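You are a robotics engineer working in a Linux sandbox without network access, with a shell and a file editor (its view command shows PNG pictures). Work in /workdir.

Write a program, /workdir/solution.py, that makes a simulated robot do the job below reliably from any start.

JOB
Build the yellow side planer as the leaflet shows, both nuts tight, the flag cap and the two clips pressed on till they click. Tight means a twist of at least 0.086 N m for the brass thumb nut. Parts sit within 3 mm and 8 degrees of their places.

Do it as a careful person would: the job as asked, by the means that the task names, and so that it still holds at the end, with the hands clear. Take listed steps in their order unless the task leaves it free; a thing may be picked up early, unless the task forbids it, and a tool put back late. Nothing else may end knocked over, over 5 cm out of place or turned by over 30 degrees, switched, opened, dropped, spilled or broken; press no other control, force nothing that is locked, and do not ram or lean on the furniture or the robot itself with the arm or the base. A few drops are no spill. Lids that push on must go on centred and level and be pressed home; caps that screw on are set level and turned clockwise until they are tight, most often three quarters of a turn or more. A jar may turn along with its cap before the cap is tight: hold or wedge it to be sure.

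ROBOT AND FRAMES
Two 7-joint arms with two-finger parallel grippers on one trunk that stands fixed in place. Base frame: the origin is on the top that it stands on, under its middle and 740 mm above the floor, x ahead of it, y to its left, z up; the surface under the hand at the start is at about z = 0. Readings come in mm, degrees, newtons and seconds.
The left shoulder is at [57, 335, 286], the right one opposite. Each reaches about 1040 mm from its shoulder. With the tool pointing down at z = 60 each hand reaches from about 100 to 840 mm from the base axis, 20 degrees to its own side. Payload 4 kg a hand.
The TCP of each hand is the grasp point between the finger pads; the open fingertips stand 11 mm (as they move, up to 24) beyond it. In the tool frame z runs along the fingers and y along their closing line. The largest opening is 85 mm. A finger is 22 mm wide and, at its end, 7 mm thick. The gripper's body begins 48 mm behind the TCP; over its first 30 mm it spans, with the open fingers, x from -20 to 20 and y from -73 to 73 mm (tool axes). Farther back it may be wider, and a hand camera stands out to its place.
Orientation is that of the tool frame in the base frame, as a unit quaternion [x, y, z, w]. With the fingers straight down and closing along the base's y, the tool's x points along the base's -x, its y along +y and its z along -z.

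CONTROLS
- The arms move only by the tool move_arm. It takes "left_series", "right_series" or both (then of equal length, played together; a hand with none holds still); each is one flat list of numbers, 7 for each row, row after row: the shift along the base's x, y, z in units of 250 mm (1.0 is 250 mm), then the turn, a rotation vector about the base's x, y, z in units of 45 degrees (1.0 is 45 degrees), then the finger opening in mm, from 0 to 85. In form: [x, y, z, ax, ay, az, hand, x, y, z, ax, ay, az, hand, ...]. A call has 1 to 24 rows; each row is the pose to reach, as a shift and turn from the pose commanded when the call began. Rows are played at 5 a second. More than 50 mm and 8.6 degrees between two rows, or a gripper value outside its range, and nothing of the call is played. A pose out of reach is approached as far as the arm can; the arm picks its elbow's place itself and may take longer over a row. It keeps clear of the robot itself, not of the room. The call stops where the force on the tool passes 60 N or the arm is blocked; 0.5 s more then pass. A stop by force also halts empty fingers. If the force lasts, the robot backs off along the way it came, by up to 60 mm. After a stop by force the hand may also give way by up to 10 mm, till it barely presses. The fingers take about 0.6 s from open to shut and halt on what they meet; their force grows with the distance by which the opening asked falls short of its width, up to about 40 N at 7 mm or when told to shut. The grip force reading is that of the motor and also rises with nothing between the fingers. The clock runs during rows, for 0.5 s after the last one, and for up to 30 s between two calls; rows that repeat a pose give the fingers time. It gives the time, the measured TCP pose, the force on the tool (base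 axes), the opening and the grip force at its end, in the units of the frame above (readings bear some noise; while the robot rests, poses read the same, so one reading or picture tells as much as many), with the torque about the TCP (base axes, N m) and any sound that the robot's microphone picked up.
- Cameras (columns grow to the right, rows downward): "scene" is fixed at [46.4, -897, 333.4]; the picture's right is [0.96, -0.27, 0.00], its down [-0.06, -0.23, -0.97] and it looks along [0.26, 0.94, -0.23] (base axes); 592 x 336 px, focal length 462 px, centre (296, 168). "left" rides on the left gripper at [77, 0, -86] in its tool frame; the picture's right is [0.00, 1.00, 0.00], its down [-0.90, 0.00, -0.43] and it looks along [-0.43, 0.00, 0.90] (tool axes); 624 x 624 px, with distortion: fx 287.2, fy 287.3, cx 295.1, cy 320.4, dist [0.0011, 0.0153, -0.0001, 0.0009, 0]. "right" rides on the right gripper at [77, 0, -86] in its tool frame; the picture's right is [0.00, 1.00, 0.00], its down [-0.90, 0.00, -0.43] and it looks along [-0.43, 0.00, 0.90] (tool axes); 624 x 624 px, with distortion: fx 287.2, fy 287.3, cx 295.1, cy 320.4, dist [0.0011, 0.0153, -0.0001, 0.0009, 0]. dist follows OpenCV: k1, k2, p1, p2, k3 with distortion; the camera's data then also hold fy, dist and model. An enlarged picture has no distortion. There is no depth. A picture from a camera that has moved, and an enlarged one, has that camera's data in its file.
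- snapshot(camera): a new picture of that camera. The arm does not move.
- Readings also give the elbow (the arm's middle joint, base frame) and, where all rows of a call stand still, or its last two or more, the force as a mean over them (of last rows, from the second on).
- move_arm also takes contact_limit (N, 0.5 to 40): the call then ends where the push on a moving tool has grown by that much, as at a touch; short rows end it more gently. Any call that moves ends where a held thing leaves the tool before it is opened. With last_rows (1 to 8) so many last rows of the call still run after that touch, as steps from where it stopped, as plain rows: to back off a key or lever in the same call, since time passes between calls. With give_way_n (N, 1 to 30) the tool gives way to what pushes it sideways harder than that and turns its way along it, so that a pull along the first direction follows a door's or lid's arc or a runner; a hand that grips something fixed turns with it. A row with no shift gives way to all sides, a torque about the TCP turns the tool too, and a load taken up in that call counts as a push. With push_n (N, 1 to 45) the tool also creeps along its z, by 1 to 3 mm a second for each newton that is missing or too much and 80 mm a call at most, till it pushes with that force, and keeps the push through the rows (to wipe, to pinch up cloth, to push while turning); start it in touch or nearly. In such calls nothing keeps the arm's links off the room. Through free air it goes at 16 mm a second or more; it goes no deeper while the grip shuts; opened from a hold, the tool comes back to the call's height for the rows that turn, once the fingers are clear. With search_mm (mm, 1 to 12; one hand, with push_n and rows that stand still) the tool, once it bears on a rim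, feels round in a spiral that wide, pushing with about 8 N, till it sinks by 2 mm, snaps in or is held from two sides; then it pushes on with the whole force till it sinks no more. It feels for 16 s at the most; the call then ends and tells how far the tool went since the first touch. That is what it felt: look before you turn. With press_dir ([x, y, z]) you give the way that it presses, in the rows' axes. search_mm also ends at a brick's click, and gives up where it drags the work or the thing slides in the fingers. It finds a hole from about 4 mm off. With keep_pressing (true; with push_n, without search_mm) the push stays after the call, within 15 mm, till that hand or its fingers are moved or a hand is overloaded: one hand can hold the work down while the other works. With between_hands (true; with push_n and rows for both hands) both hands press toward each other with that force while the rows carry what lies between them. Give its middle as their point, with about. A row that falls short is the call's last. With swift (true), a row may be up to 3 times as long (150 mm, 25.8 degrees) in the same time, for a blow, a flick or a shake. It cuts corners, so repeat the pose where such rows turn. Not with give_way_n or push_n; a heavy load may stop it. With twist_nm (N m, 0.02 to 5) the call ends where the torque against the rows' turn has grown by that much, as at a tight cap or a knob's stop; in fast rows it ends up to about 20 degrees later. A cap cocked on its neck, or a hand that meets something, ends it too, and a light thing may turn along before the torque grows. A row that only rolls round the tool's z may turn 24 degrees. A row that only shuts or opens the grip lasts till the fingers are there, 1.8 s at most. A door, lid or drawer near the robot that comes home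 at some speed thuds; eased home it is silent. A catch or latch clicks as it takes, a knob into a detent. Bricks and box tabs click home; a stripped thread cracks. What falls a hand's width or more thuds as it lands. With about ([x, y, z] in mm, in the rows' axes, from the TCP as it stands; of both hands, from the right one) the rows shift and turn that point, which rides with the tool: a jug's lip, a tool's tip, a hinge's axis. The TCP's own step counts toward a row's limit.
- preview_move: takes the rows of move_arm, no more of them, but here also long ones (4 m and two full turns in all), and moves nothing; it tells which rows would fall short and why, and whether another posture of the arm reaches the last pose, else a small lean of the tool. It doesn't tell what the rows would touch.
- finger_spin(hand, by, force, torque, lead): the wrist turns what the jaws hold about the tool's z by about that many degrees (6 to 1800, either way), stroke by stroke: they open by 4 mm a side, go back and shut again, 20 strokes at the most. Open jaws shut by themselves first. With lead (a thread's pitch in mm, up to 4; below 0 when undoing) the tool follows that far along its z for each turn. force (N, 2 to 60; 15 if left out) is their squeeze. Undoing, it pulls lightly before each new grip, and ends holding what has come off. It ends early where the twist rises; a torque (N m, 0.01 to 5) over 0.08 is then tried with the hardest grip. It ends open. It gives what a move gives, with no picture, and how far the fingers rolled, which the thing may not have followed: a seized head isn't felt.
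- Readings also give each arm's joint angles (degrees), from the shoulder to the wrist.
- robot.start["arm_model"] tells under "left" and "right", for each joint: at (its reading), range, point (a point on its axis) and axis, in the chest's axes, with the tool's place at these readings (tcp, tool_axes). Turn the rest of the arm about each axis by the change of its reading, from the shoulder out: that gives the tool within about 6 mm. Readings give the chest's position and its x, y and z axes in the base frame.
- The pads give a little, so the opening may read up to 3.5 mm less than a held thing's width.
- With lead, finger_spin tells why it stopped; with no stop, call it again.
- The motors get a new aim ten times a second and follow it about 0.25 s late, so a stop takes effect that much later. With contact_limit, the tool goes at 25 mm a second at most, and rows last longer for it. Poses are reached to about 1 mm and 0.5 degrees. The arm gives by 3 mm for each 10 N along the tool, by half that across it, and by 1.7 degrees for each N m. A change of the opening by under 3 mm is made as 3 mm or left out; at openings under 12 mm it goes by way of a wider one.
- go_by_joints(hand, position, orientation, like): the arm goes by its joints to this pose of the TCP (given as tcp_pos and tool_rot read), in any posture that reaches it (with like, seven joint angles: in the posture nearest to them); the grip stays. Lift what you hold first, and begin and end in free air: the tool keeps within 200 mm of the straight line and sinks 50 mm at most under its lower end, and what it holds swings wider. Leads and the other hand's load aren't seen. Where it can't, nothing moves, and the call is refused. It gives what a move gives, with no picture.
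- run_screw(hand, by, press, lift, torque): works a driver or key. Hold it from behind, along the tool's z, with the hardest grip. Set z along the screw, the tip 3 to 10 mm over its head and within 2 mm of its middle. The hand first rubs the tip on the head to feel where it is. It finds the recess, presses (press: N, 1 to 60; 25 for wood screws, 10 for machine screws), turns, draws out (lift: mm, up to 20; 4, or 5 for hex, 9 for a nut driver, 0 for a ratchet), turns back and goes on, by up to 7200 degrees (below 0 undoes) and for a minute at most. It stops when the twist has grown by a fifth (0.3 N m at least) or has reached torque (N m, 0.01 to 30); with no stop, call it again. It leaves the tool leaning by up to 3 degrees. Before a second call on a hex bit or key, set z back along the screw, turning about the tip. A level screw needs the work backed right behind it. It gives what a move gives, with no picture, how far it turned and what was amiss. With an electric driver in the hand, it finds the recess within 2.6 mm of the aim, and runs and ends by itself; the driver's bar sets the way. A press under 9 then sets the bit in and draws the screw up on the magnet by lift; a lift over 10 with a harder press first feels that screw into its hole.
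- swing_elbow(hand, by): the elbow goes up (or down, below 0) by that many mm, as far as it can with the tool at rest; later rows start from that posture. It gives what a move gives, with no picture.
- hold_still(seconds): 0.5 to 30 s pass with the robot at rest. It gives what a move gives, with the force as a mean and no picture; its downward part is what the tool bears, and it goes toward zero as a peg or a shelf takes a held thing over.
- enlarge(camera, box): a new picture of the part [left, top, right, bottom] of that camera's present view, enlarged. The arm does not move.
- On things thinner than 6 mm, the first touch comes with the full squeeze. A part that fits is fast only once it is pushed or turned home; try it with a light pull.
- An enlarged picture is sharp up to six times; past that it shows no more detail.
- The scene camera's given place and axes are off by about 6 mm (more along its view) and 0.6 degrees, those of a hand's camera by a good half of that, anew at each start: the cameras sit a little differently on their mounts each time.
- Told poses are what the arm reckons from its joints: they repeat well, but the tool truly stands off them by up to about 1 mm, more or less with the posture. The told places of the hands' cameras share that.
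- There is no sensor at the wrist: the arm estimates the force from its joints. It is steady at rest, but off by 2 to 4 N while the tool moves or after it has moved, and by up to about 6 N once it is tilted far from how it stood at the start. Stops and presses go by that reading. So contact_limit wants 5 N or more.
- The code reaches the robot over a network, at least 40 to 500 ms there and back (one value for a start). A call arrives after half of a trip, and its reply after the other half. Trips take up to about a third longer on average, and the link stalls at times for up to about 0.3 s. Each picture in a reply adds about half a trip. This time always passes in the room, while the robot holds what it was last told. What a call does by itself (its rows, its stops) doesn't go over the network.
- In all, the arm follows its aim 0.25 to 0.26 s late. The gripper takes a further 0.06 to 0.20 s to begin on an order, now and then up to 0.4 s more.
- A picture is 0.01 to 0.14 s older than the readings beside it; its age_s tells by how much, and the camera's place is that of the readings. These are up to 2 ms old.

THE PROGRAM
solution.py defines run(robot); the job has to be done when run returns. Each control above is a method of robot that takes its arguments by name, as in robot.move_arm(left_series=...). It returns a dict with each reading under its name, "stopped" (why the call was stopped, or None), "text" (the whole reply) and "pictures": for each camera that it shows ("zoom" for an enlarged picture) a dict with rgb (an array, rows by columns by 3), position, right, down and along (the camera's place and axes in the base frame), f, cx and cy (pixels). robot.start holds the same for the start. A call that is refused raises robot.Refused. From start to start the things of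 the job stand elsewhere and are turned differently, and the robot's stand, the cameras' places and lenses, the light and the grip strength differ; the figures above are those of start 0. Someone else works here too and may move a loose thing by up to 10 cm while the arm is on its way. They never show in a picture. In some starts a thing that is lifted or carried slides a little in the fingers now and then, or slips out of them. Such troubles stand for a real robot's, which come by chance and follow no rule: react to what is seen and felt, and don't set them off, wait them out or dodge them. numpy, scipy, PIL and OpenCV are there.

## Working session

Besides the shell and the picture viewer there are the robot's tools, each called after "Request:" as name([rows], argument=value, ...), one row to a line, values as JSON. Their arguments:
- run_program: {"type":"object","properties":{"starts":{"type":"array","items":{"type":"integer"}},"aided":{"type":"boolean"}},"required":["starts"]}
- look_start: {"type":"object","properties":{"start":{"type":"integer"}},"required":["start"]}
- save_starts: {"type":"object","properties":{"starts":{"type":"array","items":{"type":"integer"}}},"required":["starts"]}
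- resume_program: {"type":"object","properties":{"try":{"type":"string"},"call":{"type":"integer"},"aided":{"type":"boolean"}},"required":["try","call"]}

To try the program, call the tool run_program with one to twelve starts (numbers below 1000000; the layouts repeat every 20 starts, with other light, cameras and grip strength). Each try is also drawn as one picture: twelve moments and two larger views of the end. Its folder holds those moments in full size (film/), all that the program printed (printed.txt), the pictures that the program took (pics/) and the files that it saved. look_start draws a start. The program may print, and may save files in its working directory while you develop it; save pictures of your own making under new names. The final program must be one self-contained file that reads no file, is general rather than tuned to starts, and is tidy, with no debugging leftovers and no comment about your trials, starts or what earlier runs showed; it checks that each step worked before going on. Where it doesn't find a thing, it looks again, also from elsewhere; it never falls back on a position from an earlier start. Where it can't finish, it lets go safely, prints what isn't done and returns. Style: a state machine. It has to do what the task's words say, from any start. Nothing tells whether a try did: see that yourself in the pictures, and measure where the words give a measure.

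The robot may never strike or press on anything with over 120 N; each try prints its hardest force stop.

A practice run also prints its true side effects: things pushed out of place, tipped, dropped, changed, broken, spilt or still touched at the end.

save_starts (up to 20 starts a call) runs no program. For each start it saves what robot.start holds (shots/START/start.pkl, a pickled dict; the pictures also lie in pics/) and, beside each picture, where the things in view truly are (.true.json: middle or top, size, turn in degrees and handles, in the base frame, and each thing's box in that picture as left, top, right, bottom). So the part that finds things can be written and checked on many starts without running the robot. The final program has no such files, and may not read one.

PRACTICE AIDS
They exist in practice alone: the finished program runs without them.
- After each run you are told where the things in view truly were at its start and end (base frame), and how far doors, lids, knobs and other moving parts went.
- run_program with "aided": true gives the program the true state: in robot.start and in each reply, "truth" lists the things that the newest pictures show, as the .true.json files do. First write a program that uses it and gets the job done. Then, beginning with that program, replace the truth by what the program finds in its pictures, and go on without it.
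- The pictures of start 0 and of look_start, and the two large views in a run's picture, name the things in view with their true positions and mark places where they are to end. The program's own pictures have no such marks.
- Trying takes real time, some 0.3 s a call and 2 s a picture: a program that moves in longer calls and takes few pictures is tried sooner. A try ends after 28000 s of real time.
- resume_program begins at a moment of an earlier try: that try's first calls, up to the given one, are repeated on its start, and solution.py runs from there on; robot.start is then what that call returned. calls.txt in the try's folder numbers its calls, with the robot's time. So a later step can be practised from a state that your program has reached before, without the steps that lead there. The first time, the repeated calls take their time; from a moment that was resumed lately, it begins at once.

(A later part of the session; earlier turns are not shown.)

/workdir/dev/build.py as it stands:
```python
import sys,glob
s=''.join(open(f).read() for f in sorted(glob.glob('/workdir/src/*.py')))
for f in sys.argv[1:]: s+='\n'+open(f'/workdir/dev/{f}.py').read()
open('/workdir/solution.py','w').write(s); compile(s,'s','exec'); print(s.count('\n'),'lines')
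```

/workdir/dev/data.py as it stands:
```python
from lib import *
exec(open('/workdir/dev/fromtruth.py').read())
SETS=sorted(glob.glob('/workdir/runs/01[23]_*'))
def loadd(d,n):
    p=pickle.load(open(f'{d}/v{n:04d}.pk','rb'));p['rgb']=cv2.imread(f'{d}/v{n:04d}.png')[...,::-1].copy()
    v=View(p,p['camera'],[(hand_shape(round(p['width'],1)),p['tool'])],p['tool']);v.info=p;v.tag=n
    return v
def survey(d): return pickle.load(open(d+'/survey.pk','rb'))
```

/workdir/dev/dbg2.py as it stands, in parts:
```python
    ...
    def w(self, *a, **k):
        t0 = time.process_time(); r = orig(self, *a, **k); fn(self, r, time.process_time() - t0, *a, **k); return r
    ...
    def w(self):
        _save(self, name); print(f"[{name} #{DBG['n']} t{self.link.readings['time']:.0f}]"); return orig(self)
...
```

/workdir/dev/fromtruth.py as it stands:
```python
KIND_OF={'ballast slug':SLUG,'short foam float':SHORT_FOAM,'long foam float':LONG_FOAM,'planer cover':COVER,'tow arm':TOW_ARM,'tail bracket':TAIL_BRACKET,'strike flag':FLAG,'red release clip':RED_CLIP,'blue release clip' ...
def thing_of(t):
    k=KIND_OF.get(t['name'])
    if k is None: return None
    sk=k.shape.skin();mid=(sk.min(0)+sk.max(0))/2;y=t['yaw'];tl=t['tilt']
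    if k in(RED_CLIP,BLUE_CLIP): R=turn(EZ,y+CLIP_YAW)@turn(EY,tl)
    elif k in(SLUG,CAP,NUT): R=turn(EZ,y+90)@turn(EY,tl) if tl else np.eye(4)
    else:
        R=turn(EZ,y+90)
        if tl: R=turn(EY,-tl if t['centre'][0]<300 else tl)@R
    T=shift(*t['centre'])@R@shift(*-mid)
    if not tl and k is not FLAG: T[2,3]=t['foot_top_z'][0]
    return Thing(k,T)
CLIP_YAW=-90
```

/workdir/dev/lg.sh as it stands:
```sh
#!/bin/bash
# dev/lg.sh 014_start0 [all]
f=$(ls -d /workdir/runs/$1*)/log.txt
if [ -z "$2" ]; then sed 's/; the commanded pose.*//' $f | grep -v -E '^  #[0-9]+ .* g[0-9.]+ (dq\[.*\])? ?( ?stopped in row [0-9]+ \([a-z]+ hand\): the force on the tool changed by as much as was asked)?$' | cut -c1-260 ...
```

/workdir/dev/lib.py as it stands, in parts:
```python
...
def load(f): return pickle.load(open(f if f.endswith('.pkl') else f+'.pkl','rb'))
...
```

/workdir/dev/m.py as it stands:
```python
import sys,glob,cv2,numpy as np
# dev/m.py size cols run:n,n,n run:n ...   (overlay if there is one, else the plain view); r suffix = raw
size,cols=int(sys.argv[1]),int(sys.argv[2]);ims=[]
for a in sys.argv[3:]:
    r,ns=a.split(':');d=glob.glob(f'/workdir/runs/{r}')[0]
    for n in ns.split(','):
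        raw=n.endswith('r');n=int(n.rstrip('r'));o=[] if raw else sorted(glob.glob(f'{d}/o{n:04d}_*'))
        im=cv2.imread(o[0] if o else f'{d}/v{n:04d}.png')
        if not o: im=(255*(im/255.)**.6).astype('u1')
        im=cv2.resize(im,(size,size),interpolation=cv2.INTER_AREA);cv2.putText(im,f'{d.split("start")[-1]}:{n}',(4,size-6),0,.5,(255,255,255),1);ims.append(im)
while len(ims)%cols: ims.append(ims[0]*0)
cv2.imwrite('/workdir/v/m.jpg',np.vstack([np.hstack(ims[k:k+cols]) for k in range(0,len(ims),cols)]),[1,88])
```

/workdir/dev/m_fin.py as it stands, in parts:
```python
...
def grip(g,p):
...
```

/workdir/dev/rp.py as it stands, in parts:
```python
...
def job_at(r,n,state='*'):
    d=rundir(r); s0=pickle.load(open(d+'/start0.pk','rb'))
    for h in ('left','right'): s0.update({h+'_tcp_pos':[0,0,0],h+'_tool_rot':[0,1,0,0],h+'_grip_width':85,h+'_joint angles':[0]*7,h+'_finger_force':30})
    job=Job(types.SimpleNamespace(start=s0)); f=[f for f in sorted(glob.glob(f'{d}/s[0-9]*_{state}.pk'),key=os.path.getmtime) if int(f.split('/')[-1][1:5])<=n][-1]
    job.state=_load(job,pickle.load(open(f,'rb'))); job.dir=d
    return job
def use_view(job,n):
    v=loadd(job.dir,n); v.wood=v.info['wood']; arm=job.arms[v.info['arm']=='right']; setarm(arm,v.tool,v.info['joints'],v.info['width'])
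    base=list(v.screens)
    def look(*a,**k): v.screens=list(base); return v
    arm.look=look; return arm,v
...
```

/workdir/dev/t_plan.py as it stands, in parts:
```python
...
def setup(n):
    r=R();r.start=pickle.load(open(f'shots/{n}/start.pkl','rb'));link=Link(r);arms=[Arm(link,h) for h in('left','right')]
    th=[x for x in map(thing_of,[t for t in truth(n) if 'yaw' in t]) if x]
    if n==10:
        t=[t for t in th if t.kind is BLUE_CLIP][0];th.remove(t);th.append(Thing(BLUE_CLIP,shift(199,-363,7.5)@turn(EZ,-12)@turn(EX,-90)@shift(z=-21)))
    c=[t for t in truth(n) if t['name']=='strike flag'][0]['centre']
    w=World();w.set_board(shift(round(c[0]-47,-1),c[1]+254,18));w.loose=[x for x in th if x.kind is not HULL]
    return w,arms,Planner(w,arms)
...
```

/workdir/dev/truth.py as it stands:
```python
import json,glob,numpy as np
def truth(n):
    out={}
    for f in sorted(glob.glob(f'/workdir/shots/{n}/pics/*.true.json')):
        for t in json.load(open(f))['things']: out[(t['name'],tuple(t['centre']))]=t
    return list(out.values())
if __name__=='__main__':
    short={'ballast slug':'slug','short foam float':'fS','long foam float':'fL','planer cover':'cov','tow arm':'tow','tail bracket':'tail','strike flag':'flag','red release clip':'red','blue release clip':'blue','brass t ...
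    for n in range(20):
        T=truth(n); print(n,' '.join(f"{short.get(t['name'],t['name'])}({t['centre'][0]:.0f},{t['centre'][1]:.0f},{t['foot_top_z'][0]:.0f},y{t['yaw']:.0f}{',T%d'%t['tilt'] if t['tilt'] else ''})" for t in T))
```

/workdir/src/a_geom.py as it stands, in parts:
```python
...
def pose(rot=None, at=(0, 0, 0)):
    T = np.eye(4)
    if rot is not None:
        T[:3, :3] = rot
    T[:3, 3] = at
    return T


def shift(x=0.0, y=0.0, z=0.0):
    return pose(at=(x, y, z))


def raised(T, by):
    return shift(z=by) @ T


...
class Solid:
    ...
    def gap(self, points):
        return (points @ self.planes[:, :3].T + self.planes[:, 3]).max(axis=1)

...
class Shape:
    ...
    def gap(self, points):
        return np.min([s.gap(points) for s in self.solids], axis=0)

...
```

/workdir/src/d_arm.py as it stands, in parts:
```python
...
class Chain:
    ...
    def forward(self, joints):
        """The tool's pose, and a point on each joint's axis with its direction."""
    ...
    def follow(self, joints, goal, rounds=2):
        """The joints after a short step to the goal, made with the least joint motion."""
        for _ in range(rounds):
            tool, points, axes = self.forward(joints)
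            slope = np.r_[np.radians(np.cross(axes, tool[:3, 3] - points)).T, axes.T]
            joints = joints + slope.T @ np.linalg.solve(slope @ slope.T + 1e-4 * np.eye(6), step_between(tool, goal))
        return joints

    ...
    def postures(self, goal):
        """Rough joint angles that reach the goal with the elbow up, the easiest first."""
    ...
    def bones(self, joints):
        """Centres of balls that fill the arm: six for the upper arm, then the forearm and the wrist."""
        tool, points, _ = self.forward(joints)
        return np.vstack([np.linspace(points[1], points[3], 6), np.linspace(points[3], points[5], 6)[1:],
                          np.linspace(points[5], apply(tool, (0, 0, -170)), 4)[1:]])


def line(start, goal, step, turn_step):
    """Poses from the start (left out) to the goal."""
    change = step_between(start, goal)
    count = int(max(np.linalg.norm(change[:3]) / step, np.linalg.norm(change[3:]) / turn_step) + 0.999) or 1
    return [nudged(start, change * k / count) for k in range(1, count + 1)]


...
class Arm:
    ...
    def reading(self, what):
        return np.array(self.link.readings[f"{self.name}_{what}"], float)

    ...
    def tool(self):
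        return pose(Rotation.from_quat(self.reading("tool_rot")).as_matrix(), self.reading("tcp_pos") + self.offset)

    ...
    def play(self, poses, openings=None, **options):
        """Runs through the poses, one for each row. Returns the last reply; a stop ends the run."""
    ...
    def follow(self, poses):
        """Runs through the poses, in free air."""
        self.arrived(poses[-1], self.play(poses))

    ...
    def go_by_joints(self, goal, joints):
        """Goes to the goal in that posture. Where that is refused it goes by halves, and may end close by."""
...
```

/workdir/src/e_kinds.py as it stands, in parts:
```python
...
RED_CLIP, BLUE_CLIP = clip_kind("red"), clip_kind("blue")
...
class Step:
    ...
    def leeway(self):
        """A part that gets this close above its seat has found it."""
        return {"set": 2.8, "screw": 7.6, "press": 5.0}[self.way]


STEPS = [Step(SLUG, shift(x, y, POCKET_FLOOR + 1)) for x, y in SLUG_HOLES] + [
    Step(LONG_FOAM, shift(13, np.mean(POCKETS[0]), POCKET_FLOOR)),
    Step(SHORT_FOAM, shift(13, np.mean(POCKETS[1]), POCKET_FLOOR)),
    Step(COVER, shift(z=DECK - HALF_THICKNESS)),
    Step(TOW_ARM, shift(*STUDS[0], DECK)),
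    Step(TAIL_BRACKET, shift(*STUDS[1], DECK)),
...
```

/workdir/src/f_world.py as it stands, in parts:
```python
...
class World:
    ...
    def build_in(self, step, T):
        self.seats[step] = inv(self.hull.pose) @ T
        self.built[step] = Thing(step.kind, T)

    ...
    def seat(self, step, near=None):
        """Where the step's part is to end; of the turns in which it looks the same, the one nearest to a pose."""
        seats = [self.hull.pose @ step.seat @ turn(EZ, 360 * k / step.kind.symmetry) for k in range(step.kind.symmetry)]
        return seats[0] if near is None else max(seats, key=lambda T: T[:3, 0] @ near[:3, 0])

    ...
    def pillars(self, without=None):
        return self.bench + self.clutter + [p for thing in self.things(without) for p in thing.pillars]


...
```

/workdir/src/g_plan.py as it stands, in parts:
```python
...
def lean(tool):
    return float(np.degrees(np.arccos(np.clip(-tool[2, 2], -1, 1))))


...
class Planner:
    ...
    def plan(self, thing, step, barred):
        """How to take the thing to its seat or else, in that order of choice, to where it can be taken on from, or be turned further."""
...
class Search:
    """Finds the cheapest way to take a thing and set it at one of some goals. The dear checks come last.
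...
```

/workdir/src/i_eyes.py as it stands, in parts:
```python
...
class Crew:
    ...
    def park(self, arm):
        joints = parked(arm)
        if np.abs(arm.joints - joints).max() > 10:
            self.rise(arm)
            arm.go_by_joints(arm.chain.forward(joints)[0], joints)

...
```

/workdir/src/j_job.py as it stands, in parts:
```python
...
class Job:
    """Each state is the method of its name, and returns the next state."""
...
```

```bash
cd /workdir && cat > dev/t_arm.py <<'E'
from rp import *
np.set_printoptions(precision=1, suppress=True, linewidth=200)
r,n=sys.argv[1],int(sys.argv[2])
job=job_at(r,n); arm,v=use_view(job,n)
print(arm.name,'joints',arm.joints,'tool',arm.tool[:3,3],'z',arm.tool[:3,2],'x',arm.tool[:3,0])
b=arm.chain.bones(arm.joints); w=job.world
leaf=w.bench[-1]
for p in b: print(p, 'leaf gap %.0f'%leaf.gap(p[None])[0], 'other %.0f'%min(q.gap(p[None])[0] for q in w.pillars()[:] if q is not leaf), 'robot %.0f'%(np.linalg.norm(job.planner.balls[arm][:,:3]-p,axis=1)-job.planner.balls[arm][:,3]).min())
print(w.board[:3,3]); print(leaf.corners[:6])
E
python3 dev/t_arm.py 021_start48 416
```

```text
left joints [ 26.   67.6  -4.3  55.3 -23.5 112.7 -27. ] tool [365.4  28.4 128. ] z [-0.9  0.  -0.5] x [ 0.5 -0.  -0.9]
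[ 62.5 335.  285.7] leaf gap 539 other 263 robot -61
[132.4 300.9 317.8] leaf gap 502 other 265 robot 19
[202.3 266.8 350. ] leaf gap 464 other 256 robot 103
[272.3 232.7 382.1] leaf gap 427 other 288 robot 187
[342.2 198.6 414.3] leaf gap 389 other 320 robot 271
[412.1 164.5 446.4] leaf gap 352 other 347 robot 355
[457.1 136.7 412.5] leaf gap 295 other 318 robot 394
[502.2 109.  378.6] leaf gap 239 other 284 robot 437
[547.3  81.2 344.6] leaf gap 182 other 251 robot 484
[592.4  53.5 310.7] leaf gap 126 other 242 robot 534
[637.5  25.7 276.8] leaf gap 70 other 228 robot 583
[596.5  26.  254.7] leaf gap 90 other 206 robot 538
[555.6  26.3 232.6] leaf gap 110 other 181 robot 493
[514.7  26.6 210.6] leaf gap 130 other 158 robot 448
[330.3 -40.6  18. ]
[[ 522.6 -310.3    0. ]
 [ 522.   219.7    0. ]
 [ 720.6 -310.   272. ]
 [ 720.   220.   272. ]
 [ 750.6 -310.   272. ]
 [ 750.   220.   272. ]]
```

```bash
cd /workdir && python3 - <<'E'
import json,glob
for s in range(20):
    seen={}
    for f in glob.glob(f'shots/{s}/pics/*.true.json'):
        d=json.load(open(f))
        L=d if isinstance(d,list) else d.get('things',d)
        for t in (L if isinstance(L,list) else L.values()):
            seen[t['name']]=t
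    if s==8: print([ (k, {a:b for a,b in v.items() if a not in('name','box')}) for k,v in seen.items() if not any(w in k for w in ('slug','nut','clip','foam','cap','flag','tow','tail','cover'))])
    g=lambda w:[v for k,v in seen.items() if w in k]
    print(s,[(v.get('middle'),v.get('size'),v.get('turn')) for v in g('leaflet')],[v.get('middle') for v in g('hull')][:1])
E
```

```text
0 [(None, [420.0, 193.0, 265.0], None)] [None]
1 [(None, [420.0, 193.0, 265.0], None)] []
2 [(None, [420.0, 193.0, 265.0], None)] []
3 [(None, [420.0, 193.0, 265.0], None)] []
4 [(None, [420.0, 193.0, 265.0], None)] [None]
5 [] [None]
6 [(None, [420.0, 193.0, 265.0], None)] []
7 [(None, [420.0, 193.0, 265.0], None)] []
[('planer leaflet', {'centre': [637.0, -63.0, 133.0], 'size': [420.0, 193.0, 265.0], 'yaw': -91.0, 'tilt': 0, 'foot_top_z': [0.0, 265.0]})]
8 [(None, [420.0, 193.0, 265.0], None)] []
9 [(None, [420.0, 193.0, 265.0], None)] [None]
10 [] [None]
11 [(None, [420.0, 193.0, 265.0], None)] []
12 [(None, [420.0, 193.0, 265.0], None)] []
13 [(None, [420.0, 193.0, 265.0], None)] []
14 [(None, [420.0, 193.0, 265.0], None)] [None]
15 [(None, [420.0, 193.0, 265.0], None)] []
16 [(None, [420.0, 193.0, 265.0], None)] [None]
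17 [(None, [420.0, 193.0, 265.0], None)] []
18 [(None, [420.0, 193.0, 265.0], None)] []
19 [(None, [420.0, 193.0, 265.0], None)] []
```

View /workdir/runs/021_start48/film.png

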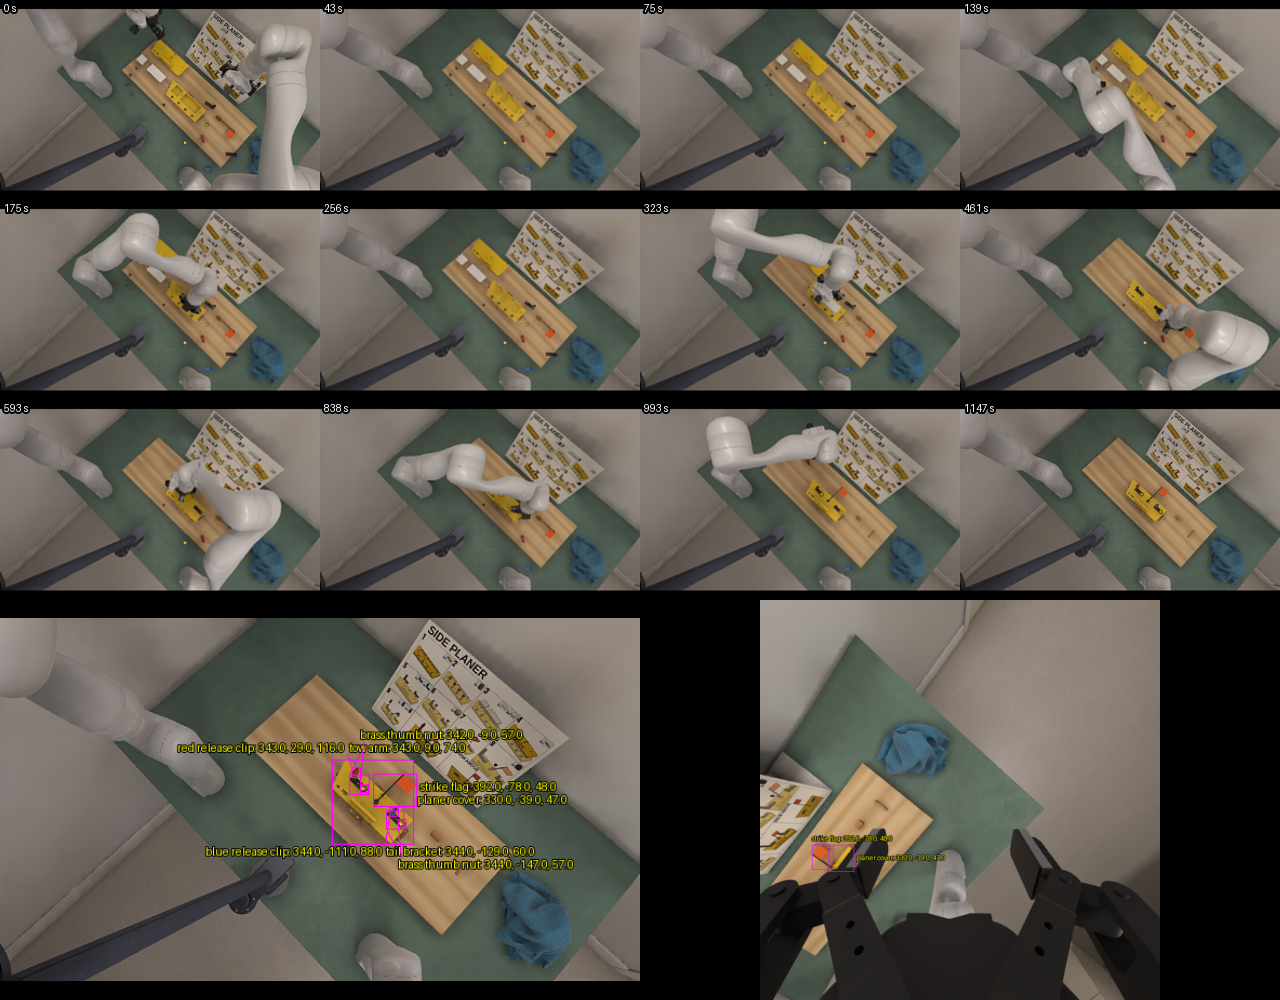

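```bash
cd /workdir && grep -E "^  #41[3-9] " runs/021_start48/log.txt | cut -c1-900; grep -h -o -E "the (left|right) [a-z ]+ lean[^|]*" runs/*/log.txt | sort | uniq -c; python3 dev/t_arm.py 021_start48 419 | head -1; python3 - <<'E'
import json,glob
for s in range(20):
    seen={}
    for f in glob.glob(f'/workdir/shots/{s}/pics/*.true.json'):
        d=json.load(open(f))
        L=d if isinstance(d,list) else d.get('things',d)
        for t in (L if isinstance(L,list) else L.values()):
            seen[t['name']]=t
    g=lambda w:[(v.get('centre'),v.get('yaw')) for k,v in seen.items() if w in k]
    print(s,g('leaflet'),g('hull'),g('jig'),g('board'))
E
```

```text
  #413 t1013 move_a6 l {'contact_limit': 8.0} p[364.7  28.3 130.8] F[1.2 0.  0.7] M[0.15, 0.04, 0.16] w14.9 g47.0  stopped in row 4 (left hand): the force on the tool changed by as much as was asked; the commanded pose now lies on the row's line, as far along as the tool got
  #415 t1015 move_a5 l {'contact_limit': 18.0} p[365.2  28.2 130.5] F[ 1.7 -0.1  0.8] M[0.14, 0.03, 0.18] w14.9 g46.9  stopped in row 5 (left hand): the force on the tool changed by as much as was asked; the commanded pose now lies on the row's line, as far along as the tool got
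  #417 t1033 move_a1 l {'push_n': 12, 'search_mm': 4, 'press_dir': [0, 0, -1]} p[364.9  28.8 122.9] F[5.6 7.1 8.7] M[0.37, 0.15, -0.1] w14.9 g47.0  the left tool went since the first touch: [-0.9, 0.4, 0.1] | the left forearm leant on something, up to 5 N
  #418 t1034 go_by_ l  p[364.8  29.  123. ] F[ 1.4 -0.4  1.6] M[0.21, 0.07, -0.01] w14.9 g46.5 dq[0.  0.  0.  0.  0.  0.1 0. ] 
      1 the left forearm leant on something, up to 5 N
      1 the right forearm leant on something, up to 4 N 
      1 the right forearm leant on something, up to 6 N 
left joints [ 25.1  67.5  -4.4  57.  -24.1 110.7 -27.7] tool [365.   29.2 120.5] z [-0.9 -0.  -0.5] x [ 0.5  0.  -0.9]
0 [([638.0, -43.0, 133.0], -90.0)] [([330.0, -40.0, 39.0], -90.0)] [] []
1 [([627.0, 0.0, 133.0], -89.0)] [] [] []
2 [([575.0, -90.0, 133.0], -90.0)] [] [] []
3 [([574.0, -44.0, 133.0], -90.0)] [] [] []
4 [([638.0, -84.0, 133.0], -90.0)] [([330.0, -40.0, 39.0], -90.0)] [] []
5 [] [([330.0, 10.0, 39.0], -90.0)] [] []
6 [([625.0, -90.0, 133.0], -90.0)] [] [] []
7 [([636.0, -7.0, 133.0], -90.0)] [] [] []
8 [([637.0, -63.0, 133.0], -91.0)] [] [] []
9 [([634.0, -5.0, 133.0], -91.0)] [([330.0, 10.0, 39.0], -90.0)] [] [([360.0, 10.0, 14.0], -90.0)]
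10 [] [([330.0, 10.0, 39.0], -90.0)] [] []
11 [([630.0, 4.0, 133.0], -89.0)] [] [] []
12 [([586.0, -60.0, 133.0], -90.0)] [] [] []
13 [([624.0, -70.0, 133.0], -90.0)] [] [] []
14 [([628.0, -53.0, 133.0], -90.0)] [([330.0, -40.0, 39.0], -90.0)] [] [([360.0, -40.0, 14.0], -90.0)]
15 [([629.0, 43.0, 133.0], -90.0)] [] [] []
16 [([577.0, -128.0, 133.0], -89.0)] [([280.0, -140.0, 39.0], -90.0)] [] [([310.0, -140.0, 14.0], -90.0)]
17 [([575.0, -40.0, 133.0], -90.0)] [] [] [([310.0, -40.0, 14.0], -90.0)]
18 [([630.0, -59.0, 133.0], -88.0)] [] [] []
19 [([628.0, -52.0, 133.0], -89.0)] [] [] []
```

```bash
cd /workdir && grep -H -E "forearm leant" runs/*/log.txt | cut -c1-330; grep -B6 -h -E "forearm leant" runs/*/log.txt | grep -E "inhand|confirm|base" | cut -c1-100
```

```text
runs/021_start47/log.txt:  #422 t970 move_a6 r {'contact_limit': 8.0} p[361.9 -61.2  95.6] F[0.8 1.1 1.9] M[-0.16, 0.07, 0.04] w14.7 g29.3  the right forearm leant on something, up to 6 N | stopped in row 6 (right hand): the force on the tool changed by as much as was asked; the commanded pose now lies on the row's line, as far 
runs/021_start47/log.txt:  #427 t975 move_a3 r  p[362.3 -61.2  94.1] F[-0.9 -1.7 21.1] M[-0.23, 0.2, 0.08] w14.7 g30.0  the right forearm leant on something, up to 4 N | heard: snap
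runs/021_start48/log.txt:  #417 t1033 move_a1 l {'push_n': 12, 'search_mm': 4, 'press_dir': [0, 0, -1]} p[364.9  28.8 122.9] F[5.6 7.1 8.7] M[0.37, 0.15, -0.1] w14.9 g47.0  the left tool went since the first touch: [-0.9, 0.4, 0.1] | the left forearm leant on something, up to 5 N
   inhand#417 d[-0.3  0.2  0.2 -0.2  0.7  0.2] s0.95 n146 w14.7 0.1s
   base#419 d[ 0.5  0.2 -0.6  0.1  0.   0. ] s0.98/0.98 n152
   inhand#420 d[-0.2  0.   0.2 -0.   0.5  0.1] s0.93 n148 w14.7 0.1s
   inhand#423 d[-0.  -0.   0.   0.1  0.3 -0. ] s0.94 n134 w14.7 0.1s
   inhand#414 d[-0.1  0.   0.  -0.   0.4 -0. ] s0.95 n147 w14.9 0.1s
   inhand#416 d[ 0.   0.   0.  -0.   0.1  0. ] s0.94 n149 w14.9 0.1s
```

```bash
cd /workdir && python3 dev/t_arm.py 021_start47 423; dev/lg.sh 021_start47 all | grep -E "^== blue|#42[1-9] " | cut -c1-200
```

```text
right joints [ 13.7  70.6 -25.3  61.6  -7.9 103.4 -34. ] tool [361.9 -61.2  94.2] z [-0.9  0.  -0.5] x [ 0.5 -0.  -0.9]
[  61.3 -335.1  285.7] leaf gap 540 other 241 robot -61
[ 138.3 -316.5  314.2] leaf gap 495 other 254 robot 19
[ 215.3 -297.9  342.7] leaf gap 449 other 277 robot 103
[ 292.2 -279.2  371.1] leaf gap 404 other 301 robot 187
[ 369.2 -260.6  399.6] leaf gap 358 other 313 robot 271
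[ 446.2 -242.   428.1] leaf gap 313 other 328 robot 355
[ 483.7 -207.3  391.4] leaf gap 261 other 297 robot 388
[ 521.2 -172.6  354.7] leaf gap 209 other 261 robot 426
[ 558.7 -138.   318. ] leaf gap 157 other 224 robot 469
[ 596.1 -103.3  281.3] leaf gap 105 other 229 robot 516
[633.6 -68.6 244.6] leaf gap 54 other 195 robot 566
[592.8 -67.5 222.3] leaf gap 73 other 173 robot 530
[552.1 -66.4 200. ] leaf gap 93 other 151 robot 486
[511.3 -65.3 177.7] leaf gap 113 other 129 robot 442
[330.    9.7  18. ]
[[ 521.6 -260.6    0. ]
 [ 522.4  269.4    0. ]
 [ 719.6 -260.9  272. ]
 [ 720.4  269.1  272. ]
 [ 749.6 -260.9  272. ]
 [ 750.4  269.1  272. ]]
== blue clip[ 288.4 -330.3   24.6] up[-1.   0.1 -0.1] r c1.8 lean 9/10 w15/27 g0.2 VIA [456.2 234.5  25.9] up[-1.  0.  0.]  0s
== blue clip[435.3 234.5  25.9] up[-1.  0.  0.] r c4.1 lean 30/60 w15/27 g0.2   0s
  #421 t968 move_a3 r  p[361.9 -61.9 107. ] F[0.  0.6 0.1] M[-0.12, -0.12, -0.06] w14.7 g29.6  
  #422 t970 move_a6 r {'contact_limit': 8.0} p[361.9 -61.2  95.6] F[0.8 1.1 1.9] M[-0.16, 0.07, 0.04] w14.7 g29.3  the right forearm leant on something, up to 6 N | stopped in row 6 (right hand): the 
   feel#422 hit d[-0.1  0.4  4.6 -0.1  0.1  0.1] F[0.8 1.1 1.9]
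   inhand#423 d[-0.  -0.   0.   0.1  0.3 -0. ] s0.94 n134 w14.7 0.1s
   lower#423 ok h2.1 e0
[PRESS #423 t970]
  #424 t971 move_a3 r  p[362.1 -61.2  95.5] F[0.3 0.6 5.1] M[-0.17, 0.11, 0.05] w14.7 g30.0  
  #425 t972 move_a3 r  p[362.2 -60.9  95.3] F[-0.6 -0.3 11.2] M[-0.2, 0.21, 0.09] w14.7 g29.9  
  #426 t974 move_a3 r  p[362.2 -60.8  95.1] F[-0.8 -1.1 15. ] M[-0.2, 0.33, 0.1] w14.7 g29.8  
  #427 t975 move_a3 r  p[362.3 -61.2  94.1] F[-0.9 -1.7 21.1] M[-0.23, 0.2, 0.08] w14.7 g30.0  the right forearm leant on something, up to 4 N | heard: snap
  #428 t976 move_a2 r  p[362.1 -61.2  94.3] F[-0.8 -0.2  5.1] M[-0.13, 0.06, 0.06] w14.7 g29.7  
[RELEASE #428 t976]
  #429 t977 move_a1 r  p[362.  -61.2  94.3] F[0.1 0.5 0.3] M[-0.13, -0.03, 0.02] w22.9 g0.1  
```

```bash
cd /workdir && cat > dev/exp10.py <<'E'
def run(robot):
    np.set_printoptions(precision=1, suppress=True, linewidth=200)
    job = Job(robot); L, R = job.arms
    job.crew.park(L)
    q = np.array([13.7, 70.6, -25.3, 61.6, -7.9, 103.4, -34.])
    T = R.chain.forward(q)[0]
    for dx in (0, 20, -12):
        top = shift(dx, 0, 70) @ T
        R.go_by_joints(top, R.chain.follow(q, top, 6))
        for k in range(22):
            r = R.play(line(R.aim, raised(R.aim, -4), 4, 2))
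            if 'leant' in r['text'] or r['stopped']: break
        b = R.chain.bones(R.joints)
        print(dx, k, R.tool[:3, 3], b[10], R.reading('ft_force'), [l for l in r['text'].split('\n') if 'leant' in l or 'stop' in l])
        if dx == 0:
            p = robot.snapshot(camera='scene')['pictures']['scene']
            cv2.imwrite('sc.png', p['rgb'][..., ::-1])
            p = robot.enlarge(camera='scene', box=[330, 60, 592, 322])['pictures']['zoom']
            cv2.imwrite('sc2.png', p['rgb'][..., ::-1])
        R.play(line(R.aim, top, 20, 2))
E
python3 dev/build.py exp10
```

```text
2205 lines
```

Request:
run_program(starts=[7])

```text
start 7: the program ran to its end; ended at 70 s after 54 calls; force stops 0; side effects: none; picture: runs/022_start7/film.png
truly, at the start (base frame, mm): ballast slug middle [291.0, 239.0, 27.0], turned -79.0 degrees; ballast slug middle [340.0, 195.0, 27.0], turned 29.0 degrees; ballast slug middle [218.0, 271.0, 27.0], turned -70.0 degrees; ballast slug middle [166.0, 181.0, 9.0], turned -9.0 degrees; short foam float middle [172.0, 343.0, 9.0], turned -144.0 degrees; long foam float middle [333.0, 335.0, 27.0], turned 103.0 degrees; planer cover middle [455.0, 255.0, 33.0], turned -90.0 degrees; tow arm middle [425.0, -44.0, 48.0], turned 56.0 degrees; tail bracket middle [499.0, -284.0, 34.0], turned -17.0 degrees; strike flag middle [376.0, -244.0, 31.0], turned -180.0 degrees; red release clip middle [168.0, -31.0, 7.0], turned 112.0 degrees; blue release clip middle [288.0, -330.0, 25.0], turned -81.0 degrees; brass thumb nut middle [492.0, -129.0, 25.0], turned -7.0 degrees; brass thumb nut middle [173.0, 87.0, 7.0], turned 119.0 degrees; flag cap middle [214.0, -10.0, 24.0], turned -63.0 degrees;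 planer leaflet middle [636.0, -7.0, 133.0], turned -90.0 degrees
truly, at the end (base frame, mm): ballast slug middle [291.0, 239.0, 27.0], turned -79.0 degrees; ballast slug middle [340.0, 195.0, 27.0], turned 29.0 degrees; ballast slug middle [218.0, 271.0, 27.0], turned -70.0 degrees; ballast slug middle [166.0, 181.0, 9.0], turned -9.0 degrees; short foam float middle [172.0, 343.0, 9.0], turned -144.0 degrees; long foam float middle [333.0, 335.0, 27.0], turned 103.0 degrees; planer cover middle [455.0, 255.0, 33.0], turned -90.0 degrees; tow arm middle [425.0, -44.0, 48.0], turned 56.0 degrees; tail bracket middle [499.0, -284.0, 34.0], turned -17.0 degrees; strike flag middle [376.0, -244.0, 31.0], turned -180.0 degrees; red release clip middle [168.0, -31.0, 7.0], turned 112.0 degrees; blue release clip middle [288.0, -330.0, 25.0], turned -81.0 degrees; brass thumb nut middle [492.0, -129.0, 25.0], turned -7.0 degrees; brass thumb nut middle [173.0, 87.0, 7.0], turned 119.0 degrees; flag cap middle [214.0, -10.0, 24.0], turned -63.0 degrees; planer hull middle [330.0, 10.0, 39.0], turned -90.0 degrees
0 14 [362.8 -61.1 105.2] [634.1 -67.2 254. ] [1.9 2.2 1.2] ['the right forearm leant on something, up to 5 N']
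20 7 [382.6 -61.4 133.7] [654.2 -67.3 282.3] [2.  0.4 0.5] ['the right forearm leant on something, up to 5 N']
-12 21 [350.3 -61.6  77.5] [622.2 -67.9 225.5] [0.6 0.8 1.6] []
```

```bash
cd /workdir && cat dev/ed.py dev/t_np.py dev/t_plan.py; python3 dev/sm.py 021_start54 | head -20
```

```text
def sub(f,a,b):
    f='/workdir/'+f;s=open(f).read(); assert s.count(a)==1,(f,a,s.count(a)); open(f,'w').write(s.replace(a,b))
def between(f,a,b,new):
    """replace from the start of a up to (not including) b"""
    f='/workdir/'+f;s=open(f).read(); assert s.count(a)==1,(f,a,s.count(a)); i=s.index(a);j=s.index(b,i+len(a)) if b else len(s); open(f,'w').write(s[:i]+new+s[j:])
from rp import *
import sys
job=job_at(sys.argv[1],int(sys.argv[2]),'CHOOSE'); w=job.world; step=w.todo[0]
for t in w.loose: print(t.kind.name,t.middle.round(1),t.pose[2,:3].round(2))
cnt=collections.Counter()
for nm in ('reach_pick','clear_pick','stand_at_pick','clear_place','confirm'):
    def mkw(nm,o):
        def f(self,*a): cnt[nm]+=1; return o(self,*a)
        return f
    setattr(Search,nm,mkw(nm,getattr(Search,nm)))
_r=Search.run
def run_(self):
    cnt.clear(); t=time.time(); p=_r(self)
    if self.dearest>6: print(len(self.goals),self.cramped,dict(cnt),self.failures.total(),p and (p.arm.name,round(p.cost,1),lean(p.thing.pose@p.grip.taking),lean(p.goal.pose@p.grip.tool)),f'{time.time()-t:.1f}s')
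    return p
Search.run=run_
p=job.planner.choose([t for t in w.loose if t.kind is step.kind],step,[])
from lib import *
exec(open('dev/fromtruth.py').read())
from truth import truth
import time
class R:
    Refused=Exception
def setup(n):
    r=R();r.start=pickle.load(open(f'shots/{n}/start.pkl','rb'));link=Link(r);arms=[Arm(link,h) for h in('left','right')]
    th=[x for x in map(thing_of,[t for t in truth(n) if 'yaw' in t]) if x]
    if n==10:
        t=[t for t in th if t.kind is BLUE_CLIP][0];th.remove(t);th.append(Thing(BLUE_CLIP,shift(199,-363,7.5)@turn(EZ,-12)@turn(EX,-90)@shift(z=-21)))
    c=[t for t in truth(n) if t['name']=='strike flag'][0]['centre']
    w=World();w.set_board(shift(round(c[0]-47,-1),c[1]+254,18));w.loose=[x for x in th if x.kind is not HULL]
    return w,arms,Planner(w,arms)
def desc(p):
    pick=p.thing.pose@p.grip.taking;e=PP.place_cost(p.thing,p.grip,p.goal)[1]
    return f"{p.arm.name[0]} c{p.cost:.1f} l{lean(pick):.0f}/{lean(p.goal.pose@p.grip.tool):.0f} w{p.grip.width:.0f}/{p.opening:.0f}"+(f" e{e:.0f}" if e else '')+(' skew' if np.abs(p.grip.tool-p.grip.taking).max()>.01 else '')+f" g{p.grip.cost:.1f}"
def play(w,P,n):
    global PP;PP=P;out=[]
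    for st in STEPS:
        t0=time.time();c=[t for t in w.loose if t.kind is st.kind];via=''
        for hop in range(4):
            if not c: break
            ok=[x for x in (Search(P,t,P.seats(st)).run() for t in c) if x] if len(c)>1 else []
            p=min(ok,key=lambda p:p.cost) if ok else next(filter(None,(P.plan(t,st,[]) for t in c)),None)
            if not p: out.append(f'**{st.kind.name[:6]} NONE {via} {c[0].middle.round()} {time.time()-t0:.0f}s**');w.loose.remove(c[0]);break
            w.loose.remove(p.thing)
            if p.goal.step:
                if p.cost>2.5 or via or time.time()-t0>5: out.append(f"{st.kind.name[:6]}:{via}{desc(p)} {time.time()-t0:.0f}s")
                break
            via+=f'VIA[{p.thing.middle.round()[:2]} {desc(p)}] ';c=[Thing(st.kind,p.goal.pose)];w.loose+=c
        else: out.append(f'**{st.kind.name[:6]} LOOP {via}**');w.loose.remove(c[0])
        w.build_in(st,w.seat(st))
    print(n,'\n   '.join(out),flush=True)
if __name__=='__main__':
  for n in map(int,sys.argv[1:]):
    w,arms,P=setup(n);play(w,P,n)
##### 021_start54
== slug[163.8 232.7   9. ] up[ 0. -0.  1.] r c0.7 lean 0/0 w15/27 g0.0   12s
   confirm#38 slug[164.4 232.6   9. ] up[ 0. -0.  1.] s0.60 f0.65 v1.00 w1.50 d[ 0.6 -0.1 -0.   0.  -0.  -1.6]
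== slug[155.  284.2   9. ] up[0. 0. 1.] r c1.6 lean 20/20 w15/27 g0.0   9s
   inhand#61 d[-0.5  0.1  2.5 -0.1  1.2  0. ] s0.88 n120 w14.8 0.5s
== NO PLAN slug 2s
CHOOSE: the slug lies where no hand can take it
Traceback (most recent call last):
  File "solution.py", line 2306, in run
  File "solution.py", line 1883, in run
  File "solution.py", line 2290, in w
  File "solution.py", line 1908, in survey
  File "solution.py", line 2224, in w
  File "solution.py", line 1731, in survey
  File "solution.py", line 1777, in sweep
TypeError: can't multiply sequence by non-int of type 'numpy.bool'
```

```bash
cd /workdir && grep -n "CHOOSE" runs/021_start54/log.txt | head; python3 dev/t_np.py 021_start54 83; python3 dev/t_plan.py 14 10
```

```text
37:[CHOOSE #35 t83]
64:[CHOOSE #52 t138]
92:[CHOOSE #70 t176]
120:[CHOOSE #88 t206]
122:CHOOSE: the slug lies where no hand can take it
cover [454.2 204.7  33.4] [ 0.01 -0.    1.  ]
long foam float [317.6 177.8  26.9] [-0. -0.  1.]
short foam float [222.7 242.5  27. ] [-0. -0.  1.]
thumb nut [ 403.8 -106.9   24.3] [-0. -0.  1.]
tow arm [415.8  18.6  47.3] [-0.  0.  1.]
slug [200.8 190.3   8.9] [ 0.02 -0.05 -1.  ]
slug [191.8 291.1   9. ] [0. 0. 1.]
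flag [ 376.3 -294.4   29.7] [-0.01  0.01  1.  ]
red clip [ 187.5 -209.     7.5] [-0.    1.   -0.04]
blue clip [ 184.5 -371.3    7.5] [-1.    0.01 -0.03]
thumb nut [ 231.4 -308.1   24.3] [-0.  0.  1.]
tail bracket [ 345.7 -383.3   32.8] [ 0. -0.  1.]
flag cap [ 157.4 -200.     6. ] [ 0. -0.  1.]
24 False {} 0 None 0.3s
24 False {'reach_pick': 2592, 'clear_pick': 738, 'stand_at_pick': 41, 'clear_place': 6, 'confirm': 1} 0 ('right', np.float64(1.8), 10.001341680280044, 10.000000000000012) 2.5s
14 slug:r c0.6 l0/0 w15/27 g0.0 6s
   red cl:l c3.7 l32/60 w15/27 g0.2 0s
   blue c:r c3.7 l31/60 w15/27 g0.2 0s
10 slug:r c0.6 l0/0 w15/27 g0.0 5s
   slug:r c3.1 l10/10 w15/27 g0.6 2s
   red cl:VIA[[259. -56.] r c0.4 l1/0 w15/23 g0.0] l c3.5 l37/53 w15/27 g0.2 1s
   **blue c NONE  [ 199. -363.    7.] 1s**
```

```bash
cd /workdir && cat > dev/t_np2.py <<'E'
from t_plan import *
w,arms,P=setup(10)
t=[t for t in w.loose if t.kind is BLUE_CLIP][0]
w.loose=[t]
for st in STEPS[:-1]: w.build_in(st,w.seat(st))
cnt=collections.Counter()
for nm in ('reach_pick','clear_pick','stand_at_pick','clear_place','confirm'):
    def mkw(nm,o):
        def f(self,*a):
            cnt[nm]+=1
            if nm=='stand_at_pick' and self.cramped and self.dearest>6 and cnt[nm]<12: print(a[1].name,a[2].width,round(a[0],1),a[3][:3,3].round(),a[3][:3,2].round(2),a[3][:3,0].round(2),[(round(P.leeway(a[1],a[1].chain.follow(j,a[3],4)))) for s,j in a[1].chain.postures(a[3])])
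            return o(self,*a)
        return f
    setattr(Search,nm,mkw(nm,getattr(Search,nm)))
_r=Search.run
def run_(self):
    cnt.clear(); t=time.time(); p=_r(self)
    if self.dearest>6: print(len(self.goals),self.cramped,dict(cnt),self.failures.total(),p and (p.arm.name,round(p.cost,1),lean(p.thing.pose@p.grip.taking),lean(p.goal.pose@p.grip.tool)),f'{time.time()-t:.1f}s')
    return p
Search.run=run_
print(w.board[:3,3],t.pose.round(2))
P.plan(t,STEPS[-1],[])
E
python3 dev/t_np2.py; grep -n "blue clip" runs/021_start50/log.txt | head -5; python3 dev/m.py 500 2 021_start50:$(grep -m1 -o -E "id#[0-9]+ blue" runs/021_start50/log.txt | grep -o -E "[0-9]+"),$(grep -m1 -o -E "id#[0-9]+ blue" runs/021_start50/log.txt | grep -o -E "[0-9]+")r
```

```text
[330.  10.  18.] [[   0.98    0.      0.21  194.63]
 [  -0.21    0.      0.98 -383.54]
 [   0.     -1.      0.      7.5 ]
 [   0.      0.      0.      1.  ]]
2 False {'reach_pick': 24, 'clear_pick': 18} 0 None 0.1s
108 False {'reach_pick': 30, 'clear_pick': 21} 0 None 0.1s
108 True {'reach_pick': 750, 'clear_pick': 495} 0 None 0.5s
36 False {'reach_pick': 18, 'clear_pick': 15} 0 None 0.0s
108 True {'reach_pick': 750, 'clear_pick': 495} 0 None 0.6s
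34:   id#34 blue clip[ 199.6 -363.1    7.5] up[-0.  1. -0.] s0.79 f0.95 v1.00 w1.90 0.7s
```

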